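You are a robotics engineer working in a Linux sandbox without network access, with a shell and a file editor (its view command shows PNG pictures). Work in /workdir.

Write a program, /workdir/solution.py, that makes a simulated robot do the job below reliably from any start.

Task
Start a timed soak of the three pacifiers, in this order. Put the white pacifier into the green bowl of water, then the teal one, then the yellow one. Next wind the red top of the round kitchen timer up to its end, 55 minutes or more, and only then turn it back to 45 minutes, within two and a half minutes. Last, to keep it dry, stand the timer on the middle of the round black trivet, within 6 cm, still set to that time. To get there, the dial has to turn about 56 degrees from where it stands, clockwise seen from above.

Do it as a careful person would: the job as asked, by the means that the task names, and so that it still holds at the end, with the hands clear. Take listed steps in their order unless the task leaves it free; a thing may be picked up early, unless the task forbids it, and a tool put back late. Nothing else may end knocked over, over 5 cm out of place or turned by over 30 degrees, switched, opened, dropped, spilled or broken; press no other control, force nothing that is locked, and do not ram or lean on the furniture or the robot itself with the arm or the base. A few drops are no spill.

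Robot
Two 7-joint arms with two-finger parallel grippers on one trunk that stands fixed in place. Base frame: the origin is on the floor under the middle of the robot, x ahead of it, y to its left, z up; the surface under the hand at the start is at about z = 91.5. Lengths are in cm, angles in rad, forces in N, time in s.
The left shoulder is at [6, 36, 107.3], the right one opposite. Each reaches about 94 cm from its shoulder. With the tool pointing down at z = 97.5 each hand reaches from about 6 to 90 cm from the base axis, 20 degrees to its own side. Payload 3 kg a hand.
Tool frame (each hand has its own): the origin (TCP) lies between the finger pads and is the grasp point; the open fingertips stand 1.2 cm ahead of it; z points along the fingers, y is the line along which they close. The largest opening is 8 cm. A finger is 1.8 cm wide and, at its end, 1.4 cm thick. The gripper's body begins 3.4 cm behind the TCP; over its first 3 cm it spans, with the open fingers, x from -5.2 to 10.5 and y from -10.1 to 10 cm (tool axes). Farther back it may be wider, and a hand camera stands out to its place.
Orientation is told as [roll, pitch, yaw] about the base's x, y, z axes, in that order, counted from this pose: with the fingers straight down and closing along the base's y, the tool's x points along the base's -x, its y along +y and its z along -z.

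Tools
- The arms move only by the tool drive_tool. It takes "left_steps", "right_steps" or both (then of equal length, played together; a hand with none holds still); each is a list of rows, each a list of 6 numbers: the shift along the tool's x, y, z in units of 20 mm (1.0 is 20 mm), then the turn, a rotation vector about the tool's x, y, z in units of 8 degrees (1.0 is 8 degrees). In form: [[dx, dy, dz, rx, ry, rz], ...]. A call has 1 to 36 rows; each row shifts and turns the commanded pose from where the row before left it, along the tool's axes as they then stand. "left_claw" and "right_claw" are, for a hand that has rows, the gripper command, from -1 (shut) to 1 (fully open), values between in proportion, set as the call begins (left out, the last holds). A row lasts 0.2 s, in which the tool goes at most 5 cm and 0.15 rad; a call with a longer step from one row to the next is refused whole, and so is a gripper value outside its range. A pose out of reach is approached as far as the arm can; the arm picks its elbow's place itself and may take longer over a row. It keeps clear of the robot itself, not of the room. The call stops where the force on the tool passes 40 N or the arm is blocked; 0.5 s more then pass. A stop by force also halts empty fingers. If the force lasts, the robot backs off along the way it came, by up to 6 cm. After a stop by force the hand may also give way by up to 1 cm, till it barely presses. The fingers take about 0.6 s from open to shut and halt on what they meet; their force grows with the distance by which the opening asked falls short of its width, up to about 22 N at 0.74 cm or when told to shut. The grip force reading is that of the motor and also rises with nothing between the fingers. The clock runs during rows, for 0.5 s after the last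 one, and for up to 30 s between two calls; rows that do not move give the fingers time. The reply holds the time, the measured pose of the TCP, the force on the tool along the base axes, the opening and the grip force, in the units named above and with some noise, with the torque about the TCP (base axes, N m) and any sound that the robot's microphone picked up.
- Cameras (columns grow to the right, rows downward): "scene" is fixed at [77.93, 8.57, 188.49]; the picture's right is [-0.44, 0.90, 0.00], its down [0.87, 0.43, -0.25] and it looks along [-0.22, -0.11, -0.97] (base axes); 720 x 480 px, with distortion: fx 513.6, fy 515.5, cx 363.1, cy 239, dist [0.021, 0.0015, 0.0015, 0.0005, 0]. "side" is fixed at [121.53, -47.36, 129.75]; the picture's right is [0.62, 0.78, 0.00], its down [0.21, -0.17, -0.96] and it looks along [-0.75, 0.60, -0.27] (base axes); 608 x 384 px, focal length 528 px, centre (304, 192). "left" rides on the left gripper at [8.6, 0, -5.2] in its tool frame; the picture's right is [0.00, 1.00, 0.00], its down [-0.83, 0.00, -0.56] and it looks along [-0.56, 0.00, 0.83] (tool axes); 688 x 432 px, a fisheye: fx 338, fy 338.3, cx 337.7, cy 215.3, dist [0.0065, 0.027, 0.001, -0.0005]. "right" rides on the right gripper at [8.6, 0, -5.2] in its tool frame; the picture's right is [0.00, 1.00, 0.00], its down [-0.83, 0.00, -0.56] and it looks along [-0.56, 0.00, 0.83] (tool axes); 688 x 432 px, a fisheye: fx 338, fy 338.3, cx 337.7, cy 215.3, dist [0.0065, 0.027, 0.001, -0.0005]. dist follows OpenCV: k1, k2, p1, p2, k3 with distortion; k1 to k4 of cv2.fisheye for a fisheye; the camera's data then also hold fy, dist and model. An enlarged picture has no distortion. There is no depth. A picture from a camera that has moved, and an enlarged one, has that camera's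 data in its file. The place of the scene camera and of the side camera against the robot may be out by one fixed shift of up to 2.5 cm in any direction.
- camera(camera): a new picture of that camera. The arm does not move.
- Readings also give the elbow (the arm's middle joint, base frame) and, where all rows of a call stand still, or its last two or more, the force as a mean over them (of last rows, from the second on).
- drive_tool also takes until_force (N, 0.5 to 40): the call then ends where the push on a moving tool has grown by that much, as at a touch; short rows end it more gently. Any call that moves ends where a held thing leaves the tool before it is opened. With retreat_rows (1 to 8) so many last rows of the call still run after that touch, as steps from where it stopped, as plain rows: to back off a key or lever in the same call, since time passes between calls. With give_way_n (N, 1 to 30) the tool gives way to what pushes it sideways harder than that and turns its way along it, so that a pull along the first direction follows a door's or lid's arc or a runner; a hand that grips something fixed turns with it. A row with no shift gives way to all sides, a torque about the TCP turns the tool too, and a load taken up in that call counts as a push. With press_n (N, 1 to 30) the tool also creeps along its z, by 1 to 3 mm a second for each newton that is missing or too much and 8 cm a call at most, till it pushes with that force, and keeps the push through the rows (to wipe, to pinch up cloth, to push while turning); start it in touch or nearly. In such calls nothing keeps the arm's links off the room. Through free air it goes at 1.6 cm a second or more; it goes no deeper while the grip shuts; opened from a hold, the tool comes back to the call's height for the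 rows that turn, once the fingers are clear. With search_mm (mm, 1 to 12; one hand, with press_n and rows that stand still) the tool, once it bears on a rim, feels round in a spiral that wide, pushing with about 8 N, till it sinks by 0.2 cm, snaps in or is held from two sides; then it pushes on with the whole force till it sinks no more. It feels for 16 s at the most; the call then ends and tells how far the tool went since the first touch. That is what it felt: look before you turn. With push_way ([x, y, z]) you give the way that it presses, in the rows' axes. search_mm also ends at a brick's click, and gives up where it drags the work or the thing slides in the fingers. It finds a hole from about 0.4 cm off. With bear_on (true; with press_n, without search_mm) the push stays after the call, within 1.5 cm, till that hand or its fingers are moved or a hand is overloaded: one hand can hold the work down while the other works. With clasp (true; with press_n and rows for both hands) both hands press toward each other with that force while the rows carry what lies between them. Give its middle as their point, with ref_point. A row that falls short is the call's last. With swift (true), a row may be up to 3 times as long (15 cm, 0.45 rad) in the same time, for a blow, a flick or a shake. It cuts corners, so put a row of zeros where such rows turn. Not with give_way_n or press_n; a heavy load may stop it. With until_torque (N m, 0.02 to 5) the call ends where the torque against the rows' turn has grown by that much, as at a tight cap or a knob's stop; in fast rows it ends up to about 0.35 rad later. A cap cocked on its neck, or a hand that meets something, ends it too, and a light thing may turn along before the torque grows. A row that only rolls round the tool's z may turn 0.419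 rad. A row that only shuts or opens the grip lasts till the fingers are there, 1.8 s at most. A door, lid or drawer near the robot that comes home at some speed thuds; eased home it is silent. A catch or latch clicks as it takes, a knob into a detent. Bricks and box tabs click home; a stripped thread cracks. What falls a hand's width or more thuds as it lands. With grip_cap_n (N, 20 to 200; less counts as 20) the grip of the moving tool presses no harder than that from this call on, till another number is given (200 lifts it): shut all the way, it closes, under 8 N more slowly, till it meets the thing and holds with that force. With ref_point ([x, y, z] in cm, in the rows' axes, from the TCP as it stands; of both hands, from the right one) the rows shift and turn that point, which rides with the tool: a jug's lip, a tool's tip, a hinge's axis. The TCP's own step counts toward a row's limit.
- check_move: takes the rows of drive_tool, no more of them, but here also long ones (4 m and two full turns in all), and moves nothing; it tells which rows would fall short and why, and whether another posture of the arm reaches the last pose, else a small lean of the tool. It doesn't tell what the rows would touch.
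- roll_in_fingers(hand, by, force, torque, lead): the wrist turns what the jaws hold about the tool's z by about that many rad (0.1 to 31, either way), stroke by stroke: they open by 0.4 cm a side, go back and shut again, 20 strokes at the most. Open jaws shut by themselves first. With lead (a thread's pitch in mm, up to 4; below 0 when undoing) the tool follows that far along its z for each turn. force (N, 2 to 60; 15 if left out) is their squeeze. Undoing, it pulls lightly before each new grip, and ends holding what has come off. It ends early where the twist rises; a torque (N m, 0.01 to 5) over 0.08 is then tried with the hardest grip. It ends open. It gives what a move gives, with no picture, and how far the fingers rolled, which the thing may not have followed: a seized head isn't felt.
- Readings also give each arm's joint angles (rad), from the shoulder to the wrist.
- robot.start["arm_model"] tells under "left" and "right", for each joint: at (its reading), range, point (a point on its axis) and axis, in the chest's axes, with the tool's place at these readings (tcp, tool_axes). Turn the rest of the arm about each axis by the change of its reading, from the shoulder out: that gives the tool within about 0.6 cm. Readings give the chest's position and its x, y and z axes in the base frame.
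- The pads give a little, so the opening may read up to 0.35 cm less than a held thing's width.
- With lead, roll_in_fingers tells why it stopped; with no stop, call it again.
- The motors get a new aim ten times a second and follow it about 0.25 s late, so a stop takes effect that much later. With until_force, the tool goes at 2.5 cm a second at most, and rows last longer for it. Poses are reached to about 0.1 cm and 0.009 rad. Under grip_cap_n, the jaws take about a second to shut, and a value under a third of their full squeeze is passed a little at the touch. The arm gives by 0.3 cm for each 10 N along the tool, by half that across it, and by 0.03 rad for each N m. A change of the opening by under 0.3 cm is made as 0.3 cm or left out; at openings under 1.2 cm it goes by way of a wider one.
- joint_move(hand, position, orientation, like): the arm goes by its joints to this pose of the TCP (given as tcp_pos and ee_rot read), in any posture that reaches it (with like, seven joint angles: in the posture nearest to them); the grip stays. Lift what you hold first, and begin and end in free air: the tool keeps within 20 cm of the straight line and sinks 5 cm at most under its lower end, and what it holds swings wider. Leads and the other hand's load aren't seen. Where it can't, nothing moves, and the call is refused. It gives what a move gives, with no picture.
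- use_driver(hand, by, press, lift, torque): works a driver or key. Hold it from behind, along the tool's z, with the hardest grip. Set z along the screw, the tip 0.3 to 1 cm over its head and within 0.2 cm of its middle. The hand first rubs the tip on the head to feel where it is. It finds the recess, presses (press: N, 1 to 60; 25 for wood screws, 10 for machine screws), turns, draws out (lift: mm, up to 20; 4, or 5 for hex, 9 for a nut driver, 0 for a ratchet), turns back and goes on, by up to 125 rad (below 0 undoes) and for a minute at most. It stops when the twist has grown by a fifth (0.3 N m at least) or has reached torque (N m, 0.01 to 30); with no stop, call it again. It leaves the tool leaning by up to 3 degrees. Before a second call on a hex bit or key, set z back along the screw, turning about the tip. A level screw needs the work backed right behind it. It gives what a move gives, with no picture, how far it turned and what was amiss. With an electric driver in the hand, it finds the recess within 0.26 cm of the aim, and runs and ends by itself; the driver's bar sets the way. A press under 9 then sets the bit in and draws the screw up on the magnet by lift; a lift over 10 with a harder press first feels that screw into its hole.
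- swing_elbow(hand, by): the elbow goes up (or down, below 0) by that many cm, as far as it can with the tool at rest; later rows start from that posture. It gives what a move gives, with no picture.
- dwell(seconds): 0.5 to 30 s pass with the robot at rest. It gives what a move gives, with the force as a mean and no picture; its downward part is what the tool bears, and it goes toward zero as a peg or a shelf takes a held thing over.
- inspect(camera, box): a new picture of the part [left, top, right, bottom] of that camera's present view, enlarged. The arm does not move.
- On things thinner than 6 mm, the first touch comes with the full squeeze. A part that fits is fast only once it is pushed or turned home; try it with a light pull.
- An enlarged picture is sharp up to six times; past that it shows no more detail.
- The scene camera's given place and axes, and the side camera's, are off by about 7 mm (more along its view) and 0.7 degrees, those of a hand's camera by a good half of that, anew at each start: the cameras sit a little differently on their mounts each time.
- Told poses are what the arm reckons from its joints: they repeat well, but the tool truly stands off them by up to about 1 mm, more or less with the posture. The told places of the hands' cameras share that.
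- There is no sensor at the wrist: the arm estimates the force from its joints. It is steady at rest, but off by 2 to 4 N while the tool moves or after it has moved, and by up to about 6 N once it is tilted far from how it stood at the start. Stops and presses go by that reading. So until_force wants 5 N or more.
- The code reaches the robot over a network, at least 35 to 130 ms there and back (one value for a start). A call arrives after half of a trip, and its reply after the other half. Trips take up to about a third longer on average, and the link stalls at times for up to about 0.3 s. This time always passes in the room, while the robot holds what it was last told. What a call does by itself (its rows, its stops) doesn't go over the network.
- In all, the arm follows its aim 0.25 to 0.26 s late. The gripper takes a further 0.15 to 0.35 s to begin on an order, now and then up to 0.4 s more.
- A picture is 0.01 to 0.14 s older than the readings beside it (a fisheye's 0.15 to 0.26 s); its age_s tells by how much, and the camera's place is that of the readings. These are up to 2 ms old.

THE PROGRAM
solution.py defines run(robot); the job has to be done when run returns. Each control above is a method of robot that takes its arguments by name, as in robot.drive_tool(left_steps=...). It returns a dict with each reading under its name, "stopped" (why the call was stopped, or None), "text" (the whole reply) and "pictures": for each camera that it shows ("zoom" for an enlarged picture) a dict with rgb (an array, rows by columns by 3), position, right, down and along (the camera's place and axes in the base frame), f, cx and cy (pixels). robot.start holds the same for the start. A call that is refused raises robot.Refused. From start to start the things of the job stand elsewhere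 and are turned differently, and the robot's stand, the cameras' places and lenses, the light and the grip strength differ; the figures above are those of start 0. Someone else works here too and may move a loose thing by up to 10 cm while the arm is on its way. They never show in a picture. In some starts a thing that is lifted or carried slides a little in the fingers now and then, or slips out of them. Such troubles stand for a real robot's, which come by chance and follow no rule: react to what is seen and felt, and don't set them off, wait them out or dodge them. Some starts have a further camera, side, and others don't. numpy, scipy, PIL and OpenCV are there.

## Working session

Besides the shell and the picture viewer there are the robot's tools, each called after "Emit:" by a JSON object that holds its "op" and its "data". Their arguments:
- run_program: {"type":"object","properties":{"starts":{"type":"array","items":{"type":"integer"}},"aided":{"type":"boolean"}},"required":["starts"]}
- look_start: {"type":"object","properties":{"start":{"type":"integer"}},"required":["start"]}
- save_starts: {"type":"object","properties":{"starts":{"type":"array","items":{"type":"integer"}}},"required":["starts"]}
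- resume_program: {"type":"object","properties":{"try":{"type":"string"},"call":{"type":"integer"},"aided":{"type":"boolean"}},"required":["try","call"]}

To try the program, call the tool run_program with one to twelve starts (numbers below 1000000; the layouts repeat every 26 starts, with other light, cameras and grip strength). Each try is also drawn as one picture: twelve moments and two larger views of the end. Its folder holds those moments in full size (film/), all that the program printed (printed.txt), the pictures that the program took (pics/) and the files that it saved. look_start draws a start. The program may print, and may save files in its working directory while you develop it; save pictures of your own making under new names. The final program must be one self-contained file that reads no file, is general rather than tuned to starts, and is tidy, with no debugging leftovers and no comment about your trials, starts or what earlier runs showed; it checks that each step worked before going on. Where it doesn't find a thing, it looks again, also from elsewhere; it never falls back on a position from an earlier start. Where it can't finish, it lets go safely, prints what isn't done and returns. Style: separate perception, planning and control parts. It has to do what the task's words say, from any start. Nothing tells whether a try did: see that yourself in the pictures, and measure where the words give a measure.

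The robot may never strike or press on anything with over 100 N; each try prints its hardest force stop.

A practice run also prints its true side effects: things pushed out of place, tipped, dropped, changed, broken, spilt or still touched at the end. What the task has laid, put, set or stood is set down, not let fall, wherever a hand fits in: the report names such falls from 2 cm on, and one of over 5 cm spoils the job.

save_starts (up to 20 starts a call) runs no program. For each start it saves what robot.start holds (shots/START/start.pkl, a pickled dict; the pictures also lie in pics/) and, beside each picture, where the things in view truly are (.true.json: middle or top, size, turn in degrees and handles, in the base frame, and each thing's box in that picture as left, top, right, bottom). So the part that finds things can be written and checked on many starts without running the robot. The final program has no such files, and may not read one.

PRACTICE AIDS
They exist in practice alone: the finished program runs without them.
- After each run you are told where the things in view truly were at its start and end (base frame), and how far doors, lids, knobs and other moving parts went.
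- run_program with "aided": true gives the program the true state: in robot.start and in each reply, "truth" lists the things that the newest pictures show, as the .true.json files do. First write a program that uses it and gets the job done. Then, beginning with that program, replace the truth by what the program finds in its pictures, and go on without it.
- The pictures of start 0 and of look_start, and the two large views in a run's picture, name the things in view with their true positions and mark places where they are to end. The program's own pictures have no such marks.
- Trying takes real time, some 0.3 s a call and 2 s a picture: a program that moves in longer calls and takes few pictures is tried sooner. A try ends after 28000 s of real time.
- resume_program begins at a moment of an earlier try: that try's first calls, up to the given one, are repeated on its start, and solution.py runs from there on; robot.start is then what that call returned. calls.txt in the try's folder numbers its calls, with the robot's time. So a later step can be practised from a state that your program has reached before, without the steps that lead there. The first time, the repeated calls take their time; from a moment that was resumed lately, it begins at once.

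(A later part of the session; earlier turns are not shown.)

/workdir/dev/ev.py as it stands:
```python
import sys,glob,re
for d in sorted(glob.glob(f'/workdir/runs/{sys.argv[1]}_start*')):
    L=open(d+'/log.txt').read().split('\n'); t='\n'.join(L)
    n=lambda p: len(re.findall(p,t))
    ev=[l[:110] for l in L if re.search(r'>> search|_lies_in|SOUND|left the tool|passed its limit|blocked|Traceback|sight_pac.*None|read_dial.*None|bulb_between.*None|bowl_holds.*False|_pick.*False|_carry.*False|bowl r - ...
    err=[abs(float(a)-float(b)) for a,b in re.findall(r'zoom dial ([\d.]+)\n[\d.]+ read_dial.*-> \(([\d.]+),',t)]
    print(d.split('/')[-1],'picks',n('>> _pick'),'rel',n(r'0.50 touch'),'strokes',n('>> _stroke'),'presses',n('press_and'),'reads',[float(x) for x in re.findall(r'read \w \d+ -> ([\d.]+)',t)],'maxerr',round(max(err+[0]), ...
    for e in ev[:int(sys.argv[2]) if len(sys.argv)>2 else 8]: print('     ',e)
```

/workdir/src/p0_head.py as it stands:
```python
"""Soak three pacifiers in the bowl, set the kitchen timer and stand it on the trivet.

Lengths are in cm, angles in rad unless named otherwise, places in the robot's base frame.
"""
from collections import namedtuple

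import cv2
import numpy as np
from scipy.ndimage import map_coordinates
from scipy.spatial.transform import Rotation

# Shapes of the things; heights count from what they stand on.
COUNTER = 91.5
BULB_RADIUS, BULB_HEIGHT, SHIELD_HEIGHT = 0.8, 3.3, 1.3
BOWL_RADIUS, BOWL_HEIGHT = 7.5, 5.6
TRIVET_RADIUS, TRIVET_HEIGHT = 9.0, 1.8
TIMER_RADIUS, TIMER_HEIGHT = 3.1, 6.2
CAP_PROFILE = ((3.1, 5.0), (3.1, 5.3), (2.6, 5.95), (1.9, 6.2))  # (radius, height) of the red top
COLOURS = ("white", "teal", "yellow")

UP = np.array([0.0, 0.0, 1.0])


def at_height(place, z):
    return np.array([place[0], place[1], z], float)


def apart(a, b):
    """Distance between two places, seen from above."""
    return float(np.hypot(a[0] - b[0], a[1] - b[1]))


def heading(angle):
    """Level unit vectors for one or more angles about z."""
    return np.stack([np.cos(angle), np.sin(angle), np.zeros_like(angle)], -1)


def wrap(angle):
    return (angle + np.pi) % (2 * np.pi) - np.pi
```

Emit:
{"op": "run_program", "data": {"starts": [27,28,30,33,34,37,38,39,41,42], "aided": true}}

```text
start 27: the program ran to its end; ended at 145 s after 118 calls; force stops 0; side effects: none; picture: runs/010_start27/film.png
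truly, at the start (base frame, cm): pacifier middle [70.0, -18.4, 93.5], turned 0.0 degrees; cereal bowl middle [92.9, -21.6, 94.3], turned 99.0 degrees; pacifier middle [86.0, -3.4, 93.5], turned 0.0 degrees; pacifier middle [68.0, -28.4, 93.5], turned 0.0 degrees; dial middle [73.0, -3.0, 96.3], turned to 289.3 degrees (shut 0.0, open 355.0); kitchen timer middle [73.0, -3.0, 93.2], turned 0.0 degrees; trivet top [73.0, 16.0, 93.3], turned 0.0 degrees; bottle teat middle [75.5, 32.0, 105.1], turned 0.0 degrees; trivet middle [73.0, 16.0, 92.4], turned 0.0 degrees; baby bottle middle [75.5, 32.0, 97.6], turned 0.0 degrees; walnut middle [89.2, 13.5, 93.0], turned -180.0 degrees; walnut middle [90.2, 10.6, 93.0], turned -6.0 degrees; paper towel middle [56.2, -59.5, 91.6], its own corners [[44.0, -56.0, 91.5], [58.4, -72.0, 91.5], [68.4, -63.0, 91.7], [54.0, -47.0, 91.5]], 100% lying open; nut tub lid middle [94.5, 12.0, 96.4], turned 20.0 degrees; walnut middle [91.4, 7.5, 93.0], turned -9.0 degrees; walnut middle [92.1, 14.5, 93.0], turned 81.0 degrees
truly, at the end (base frame, cm): pacifier middle [90.4, -20.3, 94.4], turned 20.0 degrees; cereal bowl middle [92.9, -21.6, 94.3], turned 99.0 degrees; pacifier middle [95.8, -23.0, 94.5], turned -42.0 degrees; pacifier middle [90.2, -23.3, 94.4], turned -1.0 degrees; dial middle [72.9, 15.9, 98.1], turned to 271.8 degrees (shut 0.0, open 355.0); kitchen timer middle [72.9, 15.9, 95.0], turned 13.0 degrees; trivet top [73.0, 16.0, 93.3], turned 0.0 degrees; bottle teat middle [75.5, 32.0, 105.1], turned 0.0 degrees; paper towel middle [56.2, -59.5, 91.6], its own corners [[44.0, -56.0, 91.5], [58.4, -72.0, 91.5], [68.4, -63.0, 91.7], [54.0, -47.0, 91.5]], 100% lying open; baby bottle middle [75.5, 32.0, 97.6], turned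 0.0 degrees
truly, parts that move: dial turns from 0 (shut) to 355 (open) degrees: 289.3 at the start, 271.8 to 344.3 on the way, 271.8 at the end; muffin box lid turns from 0 (shut) to 150 (open) degrees: -0 at the start, -0 to -0 on the way, -0 at the end
done: put the white pacifier into the bowl
done: put the teal pacifier into the bowl
done: put the yellow pacifier into the bowl
done: set the timer
done: stand the timer on the trivet

start 28: the program ran to its end; ended at 160 s after 123 calls; force stops 0; side effects: none; picture: runs/010_start28/film.png
truly, at the start (base frame, cm): pacifier middle [60.0, -18.4, 93.5], turned 0.0 degrees; cereal bowl middle [82.2, -15.1, 94.3], turned 3.0 degrees; pacifier middle [76.0, -3.4, 93.5], turned 0.0 degrees; pacifier middle [58.0, -28.4, 93.5], turned 0.0 degrees; dial middle [63.0, -3.0, 96.3], turned to 289.3 degrees (shut 0.0, open 355.0); kitchen timer middle [63.0, -3.0, 93.2], turned 0.0 degrees; trivet top [63.0, 16.0, 93.3], turned 0.0 degrees; bottle teat middle [65.5, 32.0, 105.1], turned 0.0 degrees; baby bottle middle [65.5, 32.0, 97.6], turned 0.0 degrees; trivet middle [63.0, 16.0, 92.4], turned 0.0 degrees; cookie middle [80.1, 28.8, 94.4], turned 120.0 degrees; cookie middle [80.1, 28.8, 93.4], turned -120.0 degrees; cookie middle [78.7, 36.5, 94.4], turned -120.0 degrees; walnut middle [79.2, 13.5, 93.0], turned -180.0 degrees; cookie middle [80.1, 28.8, 92.4], turned 0.0 degrees; cookie box lid middle [86.5, 33.9, 98.4], turned to -0.0 degrees (shut 0.0, open 150.0)
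truly, at the end (base frame, cm): pacifier middle [81.9, -12.8, 94.4], turned 4.0 degrees; cereal bowl middle [82.2, -15.1, 94.3], turned 3.0 degrees; pacifier middle [83.4, -15.0, 94.0], turned -38.0 degrees; pacifier middle [85.7, -13.2, 95.4], turned -20.0 degrees; dial middle [63.0, 15.8, 98.1], turned to 271.1 degrees (shut 0.0, open 355.0); kitchen timer middle [63.0, 15.8, 95.0], turned 15.0 degrees; trivet top [63.0, 16.0, 93.3], turned 0.0 degrees; bottle teat middle [65.5, 32.0, 105.1], turned 0.0 degrees; baby bottle middle [65.5, 32.0, 97.6], turned 0.0 degrees; paper towel middle [46.2, -59.5, 91.6], its own corners [[34.0, -56.0, 91.5], [48.4, -72.0, 91.5], [58.4, -63.0, 91.7], [44.0, -47.0, 91.5]], 100% lying open; muffin middle [69.0, -53.6, 95.4]; muffin middle [64.9, -60.5, 95.4]; trivet middle [63.0, 16.0, 92.4], turned 0.0 degrees; muffin box lid middle [75.1, -52.0, 98.4], turned to -0.0 degrees (shut 0.0, open 150.0)
truly, parts that move: dial turns from 0 (shut) to 355 (open) degrees: 289.3 at the start, 271.1 to 347.3 on the way, 271.1 at the end; cookie box lid turns from 0 (shut) to 150 (open) degrees: -0 at the start, -0 to -0 on the way, -0 at the end; muffin box lid turns from 0 (shut) to 150 (open) degrees: -0 at the start, -0 to -0 on the way, -0 at the end
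done: put the white pacifier into the bowl
done: put the teal pacifier into the bowl
done: put the yellow pacifier into the bowl
done: set the timer
done: stand the timer on the trivet

start 30: the program ran to its end; ended at 147 s after 119 calls; force stops 0; side effects: none; picture: runs/010_start30/film.png
truly, at the start (base frame, cm): pacifier middle [60.0, -13.4, 93.5], turned 0.0 degrees; cereal bowl middle [85.9, -13.6, 94.3], turned -7.0 degrees; pacifier middle [76.0, 1.6, 93.5], turned 0.0 degrees; pacifier middle [58.0, -23.4, 93.5], turned 0.0 degrees; dial middle [63.0, 2.0, 96.3], turned to 289.3 degrees (shut 0.0, open 355.0); kitchen timer middle [63.0, 2.0, 93.2], turned 0.0 degrees; trivet top [63.0, 21.0, 93.3], turned 0.0 degrees; bottle teat middle [65.5, 37.0, 105.1], turned 0.0 degrees; trivet middle [63.0, 21.0, 92.4], turned 0.0 degrees; baby bottle middle [65.5, 37.0, 97.6], turned 0.0 degrees; walnut middle [79.2, 18.5, 93.0], turned -180.0 degrees; walnut middle [80.2, 15.6, 93.0], turned -6.0 degrees; nut tub lid middle [84.5, 17.0, 96.4], turned 20.0 degrees; walnut middle [81.4, 12.5, 93.0], turned -9.0 degrees; walnut middle [82.1, 19.5, 93.0], turned 81.0 degrees; walnut middle [83.0, 16.7, 93.0], turned -26.0 degrees
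truly, at the end (base frame, cm): pacifier middle [86.9, -15.4, 94.6], turned -25.0 degrees; cereal bowl middle [85.9, -13.6, 94.3], turned -7.0 degrees; pacifier middle [84.9, -11.8, 94.4], turned -2.0 degrees; pacifier middle [87.7, -12.4, 94.5], turned 41.0 degrees; dial middle [62.9, 20.7, 98.1], turned to 270.1 degrees (shut 0.0, open 355.0); kitchen timer middle [62.9, 20.7, 95.0], turned 15.0 degrees; trivet top [63.0, 21.0, 93.3], turned 0.0 degrees; bottle teat middle [65.5, 37.0, 105.1], turned 0.0 degrees; paper towel middle [46.2, -54.5, 91.6], its own corners [[34.0, -51.0, 91.5], [48.4, -67.0, 91.5], [58.4, -58.0, 91.7], [44.0, -42.0, 91.5]], 100% lying open; baby bottle middle [65.5, 37.0, 97.6], turned 0.0 degrees; muffin middle [64.9, -55.5, 95.4]; muffin middle [69.0, -48.6, 95.4]; trivet middle [63.0, 21.0, 92.4], turned 0.0 degrees; muffin box lid middle [75.1, -47.0, 98.4], turned to -0.0 degrees (shut 0.0, open 150.0)
truly, parts that move: dial turns from 0 (shut) to 355 (open) degrees: 289.3 at the start, 270.1 to 348.8 on the way, 270.1 at the end; muffin box lid turns from 0 (shut) to 150 (open) degrees: -0 at the start, -0 to -0 on the way, -0 at the end
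done: put the white pacifier into the bowl
done: put the teal pacifier into the bowl
done: put the yellow pacifier into the bowl
done: set the timer
done: stand the timer on the trivet

start 33: the program ran to its end; ended at 131 s after 108 calls; force stops 0; side effects: none; picture: runs/010_start33/film.png
truly, at the start (base frame, cm): pacifier middle [65.0, -18.4, 93.5], turned 0.0 degrees; cereal bowl middle [77.9, -20.7, 94.3], turned -95.0 degrees; pacifier middle [81.0, -3.4, 93.5], turned 0.0 degrees; pacifier middle [63.0, -28.4, 93.5], turned 0.0 degrees; dial middle [68.0, -3.0, 96.3], turned to 289.3 degrees (shut 0.0, open 355.0); kitchen timer middle [68.0, -3.0, 93.2], turned 0.0 degrees; trivet top [68.0, 16.0, 93.3], turned 0.0 degrees; bottle teat middle [70.5, 32.0, 105.1], turned 0.0 degrees; baby bottle middle [70.5, 32.0, 97.6], turned 0.0 degrees; trivet middle [68.0, 16.0, 92.4], turned 0.0 degrees; muffin middle [74.0, -53.6, 95.4]; muffin box lid middle [80.1, -52.0, 98.4], turned to -0.0 degrees (shut 0.0, open 150.0); cookie middle [85.1, 28.8, 94.4], turned 120.0 degrees; paper towel middle [51.2, -59.5, 91.6], its own corners [[39.0, -56.0, 91.5], [53.4, -72.0, 91.5], [63.4, -63.0, 91.7], [49.0, -47.0, 91.5]], 100% lying open; muffin middle [69.9, -60.5, 95.4]; cookie middle [85.1, 28.8, 93.4], turned -120.0 degrees
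truly, at the end (base frame, cm): pacifier middle [78.7, -18.7, 94.6], turned 10.0 degrees; cereal bowl middle [77.9, -20.7, 94.3], turned -95.0 degrees; pacifier middle [78.9, -22.5, 94.6], turned 3.0 degrees; pacifier middle [81.2, -20.5, 94.7], turned 8.0 degrees; dial middle [68.0, 15.9, 98.1], turned to 272.8 degrees (shut 0.0, open 355.0); kitchen timer middle [68.0, 15.9, 95.0], turned 13.0 degrees; trivet top [68.0, 16.0, 93.3], turned 0.0 degrees; bottle teat middle [70.5, 32.0, 105.1], turned 0.0 degrees; paper towel middle [51.2, -59.5, 91.6], its own corners [[39.0, -56.0, 91.5], [53.4, -72.0, 91.5], [63.4, -63.0, 91.7], [49.0, -47.0, 91.5]], 100% lying open; baby bottle middle [70.5, 32.0, 97.6], turned 0.0 degrees
truly, parts that move: dial turns from 0 (shut) to 355 (open) degrees: 289.3 at the start, 272.8 to 350.6 on the way, 272.8 at the end; muffin box lid turns from 0 (shut) to 150 (open) degrees: -0 at the start, -0 to -0 on the way, -0 at the end
done: put the white pacifier into the bowl
done: put the teal pacifier into the bowl
done: put the yellow pacifier into the bowl
done: set the timer
done: stand the timer on the trivet

start 34: the program ran to its end; ended at 173 s after 196 calls; force stops 0; side effects: none; picture: runs/010_start34/film.png
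truly, at the start (base frame, cm): pacifier middle [65.0, -13.4, 93.5], turned 0.0 degrees; cereal bowl middle [87.3, -12.1, 94.3], turned 19.0 degrees; pacifier middle [81.0, 1.6, 93.5], turned 0.0 degrees; pacifier middle [63.0, -23.4, 93.5], turned 0.0 degrees; dial middle [68.0, 2.0, 96.3], turned to 289.2 degrees (shut 0.0, open 355.0); kitchen timer middle [68.0, 2.0, 93.2], turned 0.0 degrees; trivet top [68.0, 21.0, 93.3], turned 0.0 degrees; bottle teat middle [70.5, 37.0, 105.1], turned 0.0 degrees; muffin box lid middle [80.1, -47.0, 98.4], turned to -0.0 degrees (shut 0.0, open 150.0); trivet middle [68.0, 21.0, 92.4], turned 0.0 degrees; muffin middle [74.0, -48.6, 95.4]; baby bottle middle [70.5, 37.0, 97.6], turned 0.0 degrees; muffin middle [89.8, -39.1, 95.4]; muffin middle [85.6, -46.0, 95.4]; muffin box middle [80.0, -47.0, 93.5], turned 59.0 degrees; muffin middle [69.9, -55.5, 95.4]
truly, at the end (base frame, cm): pacifier middle [84.8, -11.0, 94.4], turned 7.0 degrees; cereal bowl middle [87.3, -12.1, 94.3], turned 20.0 degrees; pacifier middle [88.2, -9.3, 94.6], turned 13.0 degrees; pacifier middle [88.7, -13.6, 94.5], turned 20.0 degrees; dial middle [68.0, 2.0, 96.3], turned to 272.0 degrees (shut 0.0, open 355.0); kitchen timer middle [68.0, 2.0, 93.2], turned 0.0 degrees; trivet top [68.0, 21.0, 93.3], turned 0.0 degrees; muffin middle [89.8, -39.1, 95.4]; apple middle [112.0, 1.4, 102.5], turned 0.0 degrees; walnut middle [86.4, 12.5, 93.0], turned -9.0 degrees; walnut middle [89.1, 13.5, 93.0], turned 136.0 degrees; bunch of bananas middle [114.7, 6.2, 108.7], turned 55.0 degrees; walnut middle [92.1, 14.4, 93.0], turned -46.0 degrees; bottle teat middle [70.5, 37.0, 105.1], turned 0.0 degrees; nut tub lid middle [89.5, 17.0, 96.4], turned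 20.0 degrees; muffin middle [85.6, -46.0, 95.4]
truly, parts that move: dial turns from 0 (shut) to 355 (open) degrees: 289.2 at the start, 272 to 289.2 on the way, 272 at the end; muffin box lid turns from 0 (shut) to 150 (open) degrees: -0 at the start, -0 to -0 on the way, -0 at the end
done: put the white pacifier into the bowl
done: put the teal pacifier into the bowl
done: put the yellow pacifier into the bowl
stopped: the timer could not be set; not done: set the timer, stand the timer on the trivet

start 37: the program ran to its end; ended at 149 s after 123 calls; force stops 0; side effects: none; picture: runs/010_start37/film.png
truly, at the start (base frame, cm): pacifier middle [60.0, -8.4, 93.5], turned 0.0 degrees; cereal bowl middle [86.6, -8.3, 94.3], turned -79.0 degrees; pacifier middle [76.0, 6.6, 93.5], turned 0.0 degrees; pacifier middle [58.0, -18.4, 93.5], turned 0.0 degrees; dial middle [63.0, 7.0, 96.3], turned to 289.3 degrees (shut 0.0, open 355.0); kitchen timer middle [63.0, 7.0, 93.2], turned 0.0 degrees; trivet top [63.0, 26.0, 93.3], turned 0.0 degrees; bottle teat middle [65.5, 42.0, 105.1], turned 0.0 degrees; trivet middle [63.0, 26.0, 92.4], turned 0.0 degrees; baby bottle middle [65.5, 42.0, 97.6], turned 0.0 degrees; muffin box lid middle [75.1, -42.0, 98.4], turned to -0.0 degrees (shut 0.0, open 150.0); muffin middle [69.0, -43.6, 95.4]; muffin middle [64.9, -50.5, 95.4]; muffin box middle [75.0, -42.0, 93.5], turned 59.0 degrees; muffin middle [84.8, -34.1, 95.4]; muffin middle [80.6, -41.0, 95.4]
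truly, at the end (base frame, cm): pacifier middle [86.4, -8.5, 94.5], turned -34.0 degrees; cereal bowl middle [86.6, -8.3, 94.3], turned -79.0 degrees; pacifier middle [85.3, -5.5, 94.6], turned -9.0 degrees; pacifier middle [89.5, -6.9, 94.8], turned 24.0 degrees; dial middle [63.2, 26.0, 98.1], turned to 274.2 degrees (shut 0.0, open 355.0); kitchen timer middle [63.2, 26.0, 95.0], turned 18.0 degrees; trivet top [63.0, 26.0, 93.3], turned 0.0 degrees; bottle teat middle [65.5, 42.0, 105.1], turned 0.0 degrees; paper towel middle [46.2, -49.5, 91.6], its own corners [[34.0, -46.0, 91.5], [48.4, -62.0, 91.5], [58.4, -53.0, 91.7], [44.0, -37.0, 91.5]], 100% lying open; baby bottle middle [65.5, 42.0, 97.6], turned 0.0 degrees; muffin middle [64.9, -50.5, 95.4]; trivet middle [63.0, 26.0, 92.4], turned 0.0 degrees; muffin middle [69.0, -43.6, 95.4]; muffin box lid middle [75.1, -42.0, 98.4], turned to -0.0 degrees (shut 0.0, open 150.0)
truly, parts that move: dial turns from 0 (shut) to 355 (open) degrees: 289.3 at the start, 274.2 to 346.2 on the way, 274.2 at the end; muffin box lid turns from 0 (shut) to 150 (open) degrees: -0 at the start, -0 to -0 on the way, -0 at the end
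done: put the white pacifier into the bowl
done: put the teal pacifier into the bowl
done: put the yellow pacifier into the bowl
done: set the timer
done: stand the timer on the trivet

start 38: the program ran to its end; ended at 136 s after 107 calls; force stops 0; side effects: none; picture: runs/010_start38/film.png
truly, at the start (base frame, cm): pacifier middle [70.0, -18.4, 93.5], turned 0.0 degrees; cereal bowl middle [83.0, -20.6, 94.3], turned -95.0 degrees; pacifier middle [86.0, -3.4, 93.5], turned 0.0 degrees; pacifier middle [68.0, -28.4, 93.5], turned 0.0 degrees; dial middle [73.0, -3.0, 96.3], turned to 289.3 degrees (shut 0.0, open 355.0); kitchen timer middle [73.0, -3.0, 93.2], turned 0.0 degrees; trivet top [73.0, 16.0, 93.3], turned 0.0 degrees; bottle teat middle [75.5, 32.0, 105.1], turned 0.0 degrees; trivet middle [73.0, 16.0, 92.4], turned 0.0 degrees; baby bottle middle [75.5, 32.0, 97.6], turned 0.0 degrees; walnut middle [89.2, 13.5, 93.0], turned -180.0 degrees; walnut middle [90.2, 10.6, 93.0], turned -6.0 degrees; paper towel middle [56.2, -59.5, 91.6], its own corners [[44.0, -56.0, 91.5], [58.4, -72.0, 91.5], [68.4, -63.0, 91.7], [54.0, -47.0, 91.5]], 100% lying open
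truly, at the end (base frame, cm): pacifier middle [82.9, -17.9, 94.7], turned 2.0 degrees; cereal bowl middle [83.0, -20.6, 94.3], turned -95.0 degrees; pacifier middle [82.7, -20.5, 94.5], turned -11.0 degrees; pacifier middle [85.7, -20.8, 94.7], turned 7.0 degrees; dial middle [72.9, 15.7, 98.1], turned to 271.7 degrees (shut 0.0, open 355.0); kitchen timer middle [72.9, 15.7, 95.0], turned 11.0 degrees; trivet top [73.0, 16.0, 93.3], turned 0.0 degrees; bottle teat middle [75.5, 32.0, 105.1], turned 0.0 degrees; paper towel middle [56.2, -59.5, 91.6], its own corners [[44.0, -56.0, 91.5], [58.4, -72.0, 91.5], [68.4, -63.0, 91.7], [54.0, -47.0, 91.5]], 100% lying open; baby bottle middle [75.5, 32.0, 97.6], turned 0.0 degrees
truly, parts that move: dial turns from 0 (shut) to 355 (open) degrees: 289.3 at the start, 271.7 to 345 on the way, 271.7 at the end; muffin box lid turns from 0 (shut) to 150 (open) degrees: -0 at the start, -0 to -0 on the way, -0 at the end
done: put the white pacifier into the bowl
done: put the teal pacifier into the bowl
done: put the yellow pacifier into the bowl
done: set the timer
done: stand the timer on the trivet

start 39: the program ran to its end; ended at 139 s after 116 calls; force stops 0; side effects: none; picture: runs/010_start39/film.png
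truly, at the start (base frame, cm): pacifier middle [65.0, -13.4, 93.5], turned 0.0 degrees; cereal bowl middle [76.4, -13.1, 94.3], turned 92.0 degrees; pacifier middle [81.0, 1.6, 93.5], turned 0.0 degrees; pacifier middle [63.0, -23.4, 93.5], turned 0.0 degrees; dial middle [68.0, 2.0, 96.3], turned to 289.3 degrees (shut 0.0, open 355.0); kitchen timer middle [68.0, 2.0, 93.2], turned 0.0 degrees; trivet top [68.0, 21.0, 93.3], turned 0.0 degrees; bottle teat middle [70.5, 37.0, 105.1], turned 0.0 degrees; trivet middle [68.0, 21.0, 92.4], turned 0.0 degrees; baby bottle middle [70.5, 37.0, 97.6], turned 0.0 degrees; walnut middle [84.2, 18.5, 93.0], turned -180.0 degrees; nut tub lid middle [89.5, 17.0, 96.4], turned 20.0 degrees; cookie middle [85.1, 33.8, 94.4], turned 120.0 degrees; walnut middle [85.2, 15.6, 93.0], turned -6.0 degrees; walnut middle [87.1, 19.5, 93.0], turned 81.0 degrees; cookie middle [85.1, 33.8, 93.4], turned -120.0 degrees
truly, at the end (base frame, cm): pacifier middle [74.9, -11.0, 94.5], turned 1.0 degrees; cereal bowl middle [76.4, -13.1, 94.3], turned 92.0 degrees; pacifier middle [73.7, -13.1, 94.4], turned 16.0 degrees; pacifier middle [79.0, -13.3, 94.7], turned 9.0 degrees; dial middle [68.0, 20.8, 98.1], turned to 273.8 degrees (shut 0.0, open 355.0); kitchen timer middle [68.0, 20.8, 95.0], turned 15.0 degrees; trivet top [68.0, 21.0, 93.3], turned 0.0 degrees; bottle teat middle [70.5, 37.0, 105.1], turned 0.0 degrees; paper towel middle [51.2, -54.5, 91.6], its own corners [[39.0, -51.0, 91.5], [53.4, -67.0, 91.5], [63.4, -58.0, 91.7], [49.0, -42.0, 91.5]], 100% lying open; baby bottle middle [70.5, 37.0, 97.6], turned 0.0 degrees; muffin middle [69.9, -55.5, 95.4]; trivet middle [68.0, 21.0, 92.4], turned 0.0 degrees
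truly, parts that move: dial turns from 0 (shut) to 355 (open) degrees: 289.3 at the start, 273.8 to 349.8 on the way, 273.8 at the end; muffin box lid turns from 0 (shut) to 150 (open) degrees: -0 at the start, -0 to -0 on the way, -0 at the end
done: put the white pacifier into the bowl
done: put the teal pacifier into the bowl
done: put the yellow pacifier into the bowl
done: set the timer
done: stand the timer on the trivet

start 41: the program ran to its end; ended at 188 s after 143 calls; force stops 0; side effects: none; picture: runs/010_start41/film.png
truly, at the start (base frame, cm): pacifier middle [60.0, -8.4, 93.5], turned 0.0 degrees; cereal bowl middle [71.9, -7.4, 94.3], turned 178.0 degrees; pacifier middle [76.0, 6.6, 93.5], turned 0.0 degrees; pacifier middle [58.0, -18.4, 93.5], turned 0.0 degrees; dial middle [63.0, 7.0, 96.3], turned to 289.2 degrees (shut 0.0, open 355.0); kitchen timer middle [63.0, 7.0, 93.2], turned 0.0 degrees; trivet top [63.0, 26.0, 93.3], turned 0.0 degrees; bottle teat middle [65.5, 42.0, 105.1], turned 0.0 degrees; muffin box lid middle [75.1, -42.0, 98.4], turned to -0.0 degrees (shut 0.0, open 150.0); muffin middle [69.0, -43.6, 95.4]; trivet middle [63.0, 26.0, 92.4], turned 0.0 degrees; muffin middle [84.8, -34.1, 95.4]; baby bottle middle [65.5, 42.0, 97.6], turned 0.0 degrees; muffin middle [80.6, -41.0, 95.4]; muffin box middle [75.0, -42.0, 93.5], turned 59.0 degrees; muffin middle [64.9, -50.5, 95.4]
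truly, at the end (base frame, cm): pacifier middle [70.4, -5.1, 94.5], turned 5.0 degrees; cereal bowl middle [71.9, -7.4, 94.3], turned 178.0 degrees; pacifier middle [73.2, -9.4, 94.7], turned -59.0 degrees; pacifier middle [75.0, -6.7, 94.7], turned 10.0 degrees; dial middle [63.3, 26.2, 98.1], turned to 272.0 degrees (shut 0.0, open 355.0); kitchen timer middle [63.3, 26.2, 95.0], turned 17.0 degrees; trivet top [63.0, 26.0, 93.3], turned 0.0 degrees; bottle teat middle [65.5, 42.0, 105.1], turned 0.0 degrees; paper towel middle [46.2, -49.5, 91.6], its own corners [[34.0, -46.0, 91.5], [48.4, -62.0, 91.5], [58.4, -53.0, 91.7], [44.0, -37.0, 91.5]], 100% lying open; baby bottle middle [65.5, 42.0, 97.6], turned 0.0 degrees; muffin middle [64.9, -50.5, 95.4]; trivet middle [63.0, 26.0, 92.4], turned 0.0 degrees; muffin middle [69.0, -43.6, 95.4]; muffin box lid middle [75.1, -42.0, 98.4], turned to -0.0 degrees (shut 0.0, open 150.0)
truly, parts that move: dial turns from 0 (shut) to 355 (open) degrees: 289.2 at the start, 272 to 352.7 on the way, 272 at the end; muffin box lid turns from 0 (shut) to 150 (open) degrees: -0 at the start, -0 to -0 on the way, -0 at the end
done: put the white pacifier into the bowl
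done: put the teal pacifier into the bowl
done: put the yellow pacifier into the bowl
done: set the timer
done: stand the timer on the trivet

start 42: the program ran to its end; ended at 152 s after 128 calls; force stops 0; side effects: none; picture: runs/010_start42/film.png
truly, at the start (base frame, cm): pacifier middle [65.0, -8.4, 93.5], turned 0.0 degrees; cereal bowl middle [90.0, -8.8, 94.3], turned 106.0 degrees; pacifier middle [81.0, 6.6, 93.5], turned 0.0 degrees; pacifier middle [63.0, -18.4, 93.5], turned 0.0 degrees; dial middle [68.0, 7.0, 96.3], turned to 289.3 degrees (shut 0.0, open 355.0); kitchen timer middle [68.0, 7.0, 93.2], turned 0.0 degrees; trivet top [68.0, 26.0, 93.3], turned 0.0 degrees; bottle teat middle [70.5, 42.0, 105.1], turned 0.0 degrees; trivet middle [68.0, 26.0, 92.4], turned 0.0 degrees; baby bottle middle [70.5, 42.0, 97.6], turned 0.0 degrees; muffin middle [74.0, -43.6, 95.4]; muffin box lid middle [80.1, -42.0, 98.4], turned to -0.0 degrees (shut 0.0, open 150.0); paper towel middle [51.2, -49.5, 91.6], its own corners [[39.0, -46.0, 91.5], [53.4, -62.0, 91.5], [63.4, -53.0, 91.7], [49.0, -37.0, 91.5]], 100% lying open; walnut middle [84.2, 23.5, 93.0], turned -180.0 degrees; walnut middle [85.2, 20.6, 93.0], turned -6.0 degrees; muffin middle [69.9, -50.5, 95.4]
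truly, at the end (base frame, cm): pacifier middle [86.9, -9.3, 94.5], turned -14.0 degrees; cereal bowl middle [90.0, -8.8, 94.3], turned 106.0 degrees; pacifier middle [88.1, -6.8, 94.4], turned -12.0 degrees; pacifier middle [91.5, -8.9, 94.5], turned 37.0 degrees; dial middle [68.0, 26.0, 98.1], turned to 271.1 degrees (shut 0.0, open 355.0); kitchen timer middle [68.0, 26.0, 95.0], turned 8.0 degrees; trivet top [68.0, 26.0, 93.3], turned 0.0 degrees; bottle teat middle [70.5, 42.0, 105.1], turned 0.0 degrees; paper towel middle [51.2, -49.5, 91.6], its own corners [[39.0, -46.0, 91.5], [53.4, -62.0, 91.5], [63.4, -53.0, 91.7], [49.0, -37.0, 91.5]], 100% lying open; baby bottle middle [70.5, 42.0, 97.6], turned 0.0 degrees; muffin middle [69.9, -50.5, 95.4]; trivet middle [68.0, 26.0, 92.4], turned 0.0 degrees; muffin middle [74.0, -43.6, 95.4]
truly, parts that move: dial turns from 0 (shut) to 355 (open) degrees: 289.3 at the start, 271.1 to 344.5 on the way, 271.1 at the end; muffin box lid turns from 0 (shut) to 150 (open) degrees: -0 at the start, -0 to -0 on the way, -0 at the end
done: put the white pacifier into the bowl
done: put the teal pacifier into the bowl
done: put the yellow pacifier into the bowl
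done: set the timer
done: stand the timer on the trivet
```

```bash
cd /workdir; python3 dev/ev.py 010
```

```text
010_start27 picks 3 rel 5 strokes 2 presses 2 reads [46.65, 57.28, 45.64, 45.47] maxerr 0.09 END 144.7 cpu 5.1
      105.4 move l <l [73.02 -3.05 99.90] y0.10 l-0.01> 1.00 -> False at <l [73.03 -2.93 99.30] y0.10 l-0.00> w5.21
010_start28 picks 3 rel 5 strokes 2 presses 2 reads [46.45, 57.78, 45.52, 45.3] maxerr 0.05 END 159.5 cpu 5.1
      94.0 move r <r [84.75 -15.17 111.50] y3.40 l0.20> 4.00 -> False at <r [84.56 -15.18 110.41] y3.40 l0.20> w2.42
010_start30 picks 3 rel 5 strokes 2 presses 2 reads [46.6, 58.05, 45.29, 45.12] maxerr 0.04 END 146.8 cpu 5.0
010_start33 picks 3 rel 3 strokes 2 presses 2 reads [46.84, 58.33, 45.74, 45.53] maxerr 0.06 END 131.1 cpu 4.7
010_start34 picks 3 rel 5 strokes 14 presses 0 reads [46.56, 46.45, 46.35, 46.25, 46.16, 46.08, 45.99, 45.93, 45.84, 45.77, 45.68, 45.6, 45.52, 45.43, 45.36] maxerr 0.08 END 172.5 cpu 5.9
      92.7 move r <r [41.00 -38.16 124.30] y1.50 l0.00> -> False at <r [87.42 -14.26 112.23] y3.31 l0.43> w2.38
      97.6 move l <l [69.09 -6.02 107.50] y1.34 l0.00> 4.00 None -> False at <l [62.27 -1.35 124.22] y1.33 l-0.00> w
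      99.5 move r <r [41.00 -38.16 124.30] y1.50 l0.00> -> False at <r [87.36 -14.32 112.32] y3.31 l0.42> w2.38
      101.6 move l <l [65.20 3.14 124.22] y1.32 l0.00> 4.00 5.20 -> False at <l [62.37 -1.27 124.22] y1.33 l-0.00> w
      103.2 move l <l [64.41 1.48 124.22] y1.32 l0.00> 4.00 None -> False at <l [62.37 -1.27 124.23] y1.33 l-0.00> w
      105.2 move r <r [41.00 -38.16 124.30] y1.50 l0.00> -> False at <r [87.37 -14.32 112.32] y3.31 l0.42> w2.38
      106.7 move l <l [65.23 3.20 124.23] y1.32 l0.00> 4.00 5.20 -> False at <l [62.37 -1.27 124.23] y1.33 l-0.00> w
      108.5 move l <l [64.42 1.54 124.23] y1.32 l0.00> 4.00 None -> False at <l [62.37 -1.27 124.23] y1.33 l-0.00> w
010_start37 picks 3 rel 5 strokes 2 presses 2 reads [46.59, 57.66, 46.08, 45.83] maxerr 0.06 END 148.7 cpu 5.2
010_start38 picks 3 rel 3 strokes 2 presses 2 reads [46.85, 57.44, 45.6, 45.39] maxerr 0.07 END 135.6 cpu 4.9
      95.9 move l <l [73.02 -3.10 99.90] y0.13 l-0.01> 1.00 -> False at <l [72.94 -3.03 99.24] y0.13 l-0.00> w5.18
      109.5 move l <l [73.17 -2.93 99.90] y1.30 l0.00> 1.00 -> False at <l [73.11 -2.98 99.28] y1.30 l0.00> w5.18
010_start39 picks 3 rel 4 strokes 2 presses 2 reads [46.67, 58.23, 45.88, 45.66] maxerr 0.05 END 139.4 cpu 5.0
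      78.9 bowl_holds [76.50 -13.04 97.10] yellow -> False
      78.9 >> _lies_in_bowl yellow
      82.0 _lies_in_bowl yellow -> True
010_start41 picks 5 rel 3 strokes 2 presses 2 reads [45.88, 58.7, 45.59, 45.34] maxerr 0.06 END 188.3 cpu 5.7
      51.1 sight_pacifier teal [75.97 6.95 94.80] 0.80 -> None
      51.1 >> search teal l
      53.1 _pick l teal 0 -> False
      58.7 sight_pacifier teal [75.99 6.97 94.80] 0.80 -> None
      58.7 >> search teal l
      60.6 _pick l teal 1 -> False
010_start42 picks 3 rel 3 strokes 2 presses 2 reads [46.68, 57.24, 45.72, 45.42, 45.19] maxerr 0.08 END 152.3 cpu 5.3
      76.0 bowl_holds [90.18 -8.90 97.10] yellow -> False
      76.0 >> _lies_in_bowl yellow
      79.1 _lies_in_bowl yellow -> True
         STOP call 101 stopped in row 5 (left hand): the held thing left the tool; the comman [-0.1, 1.4, -0.3] [-1.
      124.7 move l <l [67.86 25.55 100.12] y1.66 l0.00> 2.00 None -> False at <l [67.93 14.65 100.15] y1.50 l-0.00> 
      127.6 _carry  -> False
```

```bash
cd /workdir && ls && wc -l src/*.py && cat build.sh && cat dev_tail.py && cat src/p0_head.py src/p1_percep.py
```

```text
build.sh
dev
pics
runs
shots
solution.py
src
start0
   50 src/dev_tail.py
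   41 src/p0_head.py
  380 src/p1_percep.py
  212 src/p2_plan.py
  537 src/p3_ctrl.py
 1220 total
#!/bin/sh
cd /workdir/src; cat p0_head.py p1_percep.py p2_plan.py p3_ctrl.py "$@" > ../solution.py; cd ..; python3 -m py_compile solution.py; rm -rf __pycache__; wc -l solution.pycat: dev_tail.py: No such file or directory
```

```bash
cd /workdir && cat src/p2_plan.py
```

```text
# ---------------------------------------------------------------------------
# Planning
# ---------------------------------------------------------------------------

DOWN = np.diag([-1.0, 1.0, -1.0])  # the tool's axes with the fingers straight down
SHOULDERS = {"left": np.array([6.0, 36.0, 107.3]), "right": np.array([6.0, -36.0, 107.3])}
YAW_RANGE = {"left": (-3.4, 1.83), "right": (-1.83, 3.4)}  # counted from the way the arm points
EASY_STRETCH, FULL_STRETCH = 70.3, 71.3
LEANS = np.arange(0, 0.81, 0.05)
OUTLINES = {"bowl": (BOWL_RADIUS, BOWL_HEIGHT), "timer": (TIMER_RADIUS, TIMER_HEIGHT),
            "trivet": (TRIVET_RADIUS, TRIVET_HEIGHT), **dict.fromkeys(COLOURS, (2.6, 4.2))}

PINCH_OPENING, PINCH_BACK = 4.0, 0.55  # the TCP stays this far behind the bulb's middle
DIAL_GRIP_HEIGHT = 5.0


class Pose(namedtuple("Pose", "hand place yaw lean")):
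    """A pose of one hand's TCP. The camera lies opposite to the yaw; a lean raises it."""

    @property
    def axes(self):
        cy, sy, cl, sl = np.cos(self.yaw), np.sin(self.yaw), np.cos(self.lean), np.sin(self.lean)
        return np.array([[cy * cl, -sy, cy * sl], [sy * cl, cy, sy * sl], [-sl, 0, cl]]) @ DOWN

    @property
    def stretch(self):
        """How far the wrist is from the shoulder."""
        along = self.axes[:, 2]
        wrist = self.place - 20.7 * along - SHOULDERS[self.hand]
        return np.hypot(np.linalg.norm(np.cross(wrist, along)) - 8.8, wrist @ along)

    def shifted(self, by):
        return self._replace(place=self.place + by)

    def at_z(self, z):
        return self._replace(place=at_height(self.place, z))

    def within_reach(self):
        """This pose, drawn toward the shoulder as far as is needed to reach it."""
        pose, inward = self, -heading(bearing(self.hand, self.place))
        for _ in range(80):
            if pose.stretch <= EASY_STRETCH:
                break
            pose = pose.shifted(0.5 * inward)
        return pose


def bearing(hand, place):
    return float(np.arctan2(*(place - SHOULDERS[hand])[1::-1]))


def yaw_limits(hand, place):
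    return bearing(hand, place) + np.array(YAW_RANGE[hand])


def nearest_yaw(hand, place, wish):
    """The yaw within the wrist's range that is nearest to a wished one."""
    low, high = yaw_limits(hand, place)
    middle = (low + high) / 2
    return float(np.clip(middle + wrap(wish - middle), low, high))


def outward_yaw(hand, place):
    """The yaw at which a lean lengthens the reach."""
    return nearest_yaw(hand, place, bearing(hand, place) + np.pi)


def nearest_hand(place):
    return min(SHOULDERS, key=lambda hand: apart(SHOULDERS[hand], place))


def in_workspace(place):
    return apart(SHOULDERS[nearest_hand(place)], place) < 97 and place[0] > 35


def hand_points(opening):
    """Points on the gripper's underside, its fingers and its camera's line of sight, in tool axes."""
    body = [(x, y, -3.4) for x in (-4.5, -2, 0, 3) for y in np.arange(-10, 10.1, 2)]
    camera = [(x, y, -3.4) for x in (6, 8.5, 10.5) for y in (-3, 0, 3)]
    fingers = [(x, side * (opening / 2 + out), z) for x in (-1, 1) for side in (-1, 1)
               for out, z in ((0.2, 1.2), (1.4, 1.2), (1.5, -0.6), (2.6, -2.0))]
    sight = [(8.6 * share, 0, 0.6 - 5.8 * share) for share in (0.3, 0.5, 0.7)]
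    return np.array(body + camera + fingers + sight)


def crowding(pose, points, things):
    """How deep the hand would come into a margin round the things, taken as upright cylinders."""
    points = pose.place + points @ pose.axes.T
    depth = 0.0
    for name, place in things.items():
        radius, height = OUTLINES[name]
        inside = radius + 0.8 - np.hypot(*(points - place).T[:2])
        depth = max(depth, np.minimum(inside, COUNTER + height + 0.5 - points[:, 2]).max())
    return depth


def strain(pose, lift):
    """A cost for reaching a pose and the one lifted over it; infinite where the arm is too short."""
    stretch = max(pose.stretch, pose.shifted(lift * UP).stretch)
    return np.inf if stretch > FULL_STRETCH else 2 * max(stretch - EASY_STRETCH, 0)


def cheapest(poses, cost):
    """The pose of least cost with that cost; (None, inf) where none is possible."""
    best, least = None, np.inf
    for pose in poses:
        value = cost(pose)
        if value < least:
            best, least = pose, value
    return best, least


def postures(hand, place, leans):
    """Poses at a place over the wrist's range of yaw."""
    low, high = yaw_limits(hand, place)
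    return [Pose(hand, place, yaw, lean) for lean in leans for yaw in np.linspace(low, high, 21)]


def plan_pinch(hand, bulb, teat, things, wish):
    """How to pinch a bulb; teat is the heading of a lying pacifier, wish the yaw that is liked best."""
    points = hand_points(PINCH_OPENING)

    def backed_off(pose):
        pose = pose.shifted(-PINCH_BACK * pose.axes[:, 2])
        return pose.at_z(max(pose.place[2], COUNTER + 1.4 + 0.8 * pose.lean))

    def cost(pose):
        value = strain(pose, 7.5) + 2 * crowding(pose, points, things)
        if teat is None:
            return value + abs(pose.lean - 0.2) + 0.15 * abs(wrap(pose.yaw - wish))
        turn = pose.yaw - teat
        return value + 2 * pose.lean + 4 * np.sin(turn) ** 2 + 0.3 * np.cos(turn)

    return cheapest(map(backed_off, postures(hand, bulb, LEANS)), cost)


def plan_release(hand, bowl, used, lean):
    """Where to let go in the bowl: away from the spots used, which count from the bowl's middle."""
    spots = [at_height(bowl, COUNTER + 4.7) + radius * heading(angle)
             for radius in (2.4, 3.2) for angle in np.arange(12) * np.pi / 6]

    def cost(pose):
        offset = pose.place - bowl
        room = min([apart(offset, spot) for spot in used] + [4.1])
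        return (strain(pose, 6.5) + abs(pose.lean - lean) + 3 * max(pose.lean - 0.5, 0)
                - 0.5 * room + np.hypot(*offset[:2]))

    return cheapest([Pose(hand, spot, outward_yaw(hand, spot), each) for spot in spots for each in LEANS], cost)


def plan_timer_carry(source, target, things, facing):
    """The poses to take the timer and to set it down, with the same hand and lean so that it stays upright.

    It is taken with the camera toward facing; at the target the camera trails over the way just passed.
    """
    points = hand_points(8.0)
    onward = np.arctan2(*(target - source)[1::-1]) if apart(source, target) > 8 else facing + np.pi
    best, least = None, np.inf

    def choose(hand, foot, lean, lift, wish):
        return cheapest(postures(hand, foot + DIAL_GRIP_HEIGHT * UP, [lean]), lambda pose: (
            strain(pose, lift) + 0.02 * pose.stretch + 2 * crowding(pose, points, things)
            + 0.3 * abs(wrap(pose.yaw - wish))))

    for hand in SHOULDERS:
        for lean in LEANS[LEANS < 0.66]:
            take, take_cost = choose(hand, source, lean, 3.5, facing + np.pi)
            put, put_cost = choose(hand, target, lean, 2.0, onward)
            if take_cost + put_cost + 4 * lean < least:
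                best, least = (take, put), take_cost + put_cost + 4 * lean
    return best


def winding_hand(foot, trivet):
    """The hand that reaches the timer's top from straight above, by choice the one nearer to the trivet."""
    hands = [hand for hand in SHOULDERS if Pose(hand, foot + 8 * UP, 0.0, 0.0).stretch < FULL_STRETCH - 0.4]
    return min(hands, key=lambda hand: apart(SHOULDERS[hand], trivet), default=None)


def stroke_yaw(hand, foot, turn, wish):
    """The yaw, near a wished one, from which the wrist has room for a clockwise turn."""
    low, high = yaw_limits(hand, foot)
    return float(np.clip(wish, low + max(turn, 0), high + min(turn, 0)))


def reading_pose(hand, foot, facing, height):
    """A pose with the camera on one side of the timer, looking down on its scale at 45 degrees."""
    yaw = nearest_yaw(hand, foot, facing + np.pi)
    place = foot + (height + 3.6) * heading(facing) + 8.6 * heading(yaw) + height * UP
    return Pose(hand, place, yaw, 0.0).within_reach()


def survey_pose(hand, place):
    """A pose with the camera looking straight down on a place from well above."""
    return Pose(hand, at_height(place, COUNTER + 22), outward_yaw(hand, place), 0.45).within_reach()


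def parking_pose(hand):
    """A pose beside the work, out of the scene camera's way."""
    place = SHOULDERS[hand] * [1, 1.06, 1] + [35, 0, 17]
    return Pose(hand, place, 0.0, 0.0)


def free_spot(spots, things, usable):
    """Of places where something stood before, the usable one with the most room round it."""
    def room(spot):
        return min(apart(spot, place) - OUTLINES[name][0] for name, place in things.items())

    spots = [at_height(spot, COUNTER) for spot in spots]
    return max((spot for spot in spots if room(spot) > 5 and usable(spot)), key=room, default=None)
```

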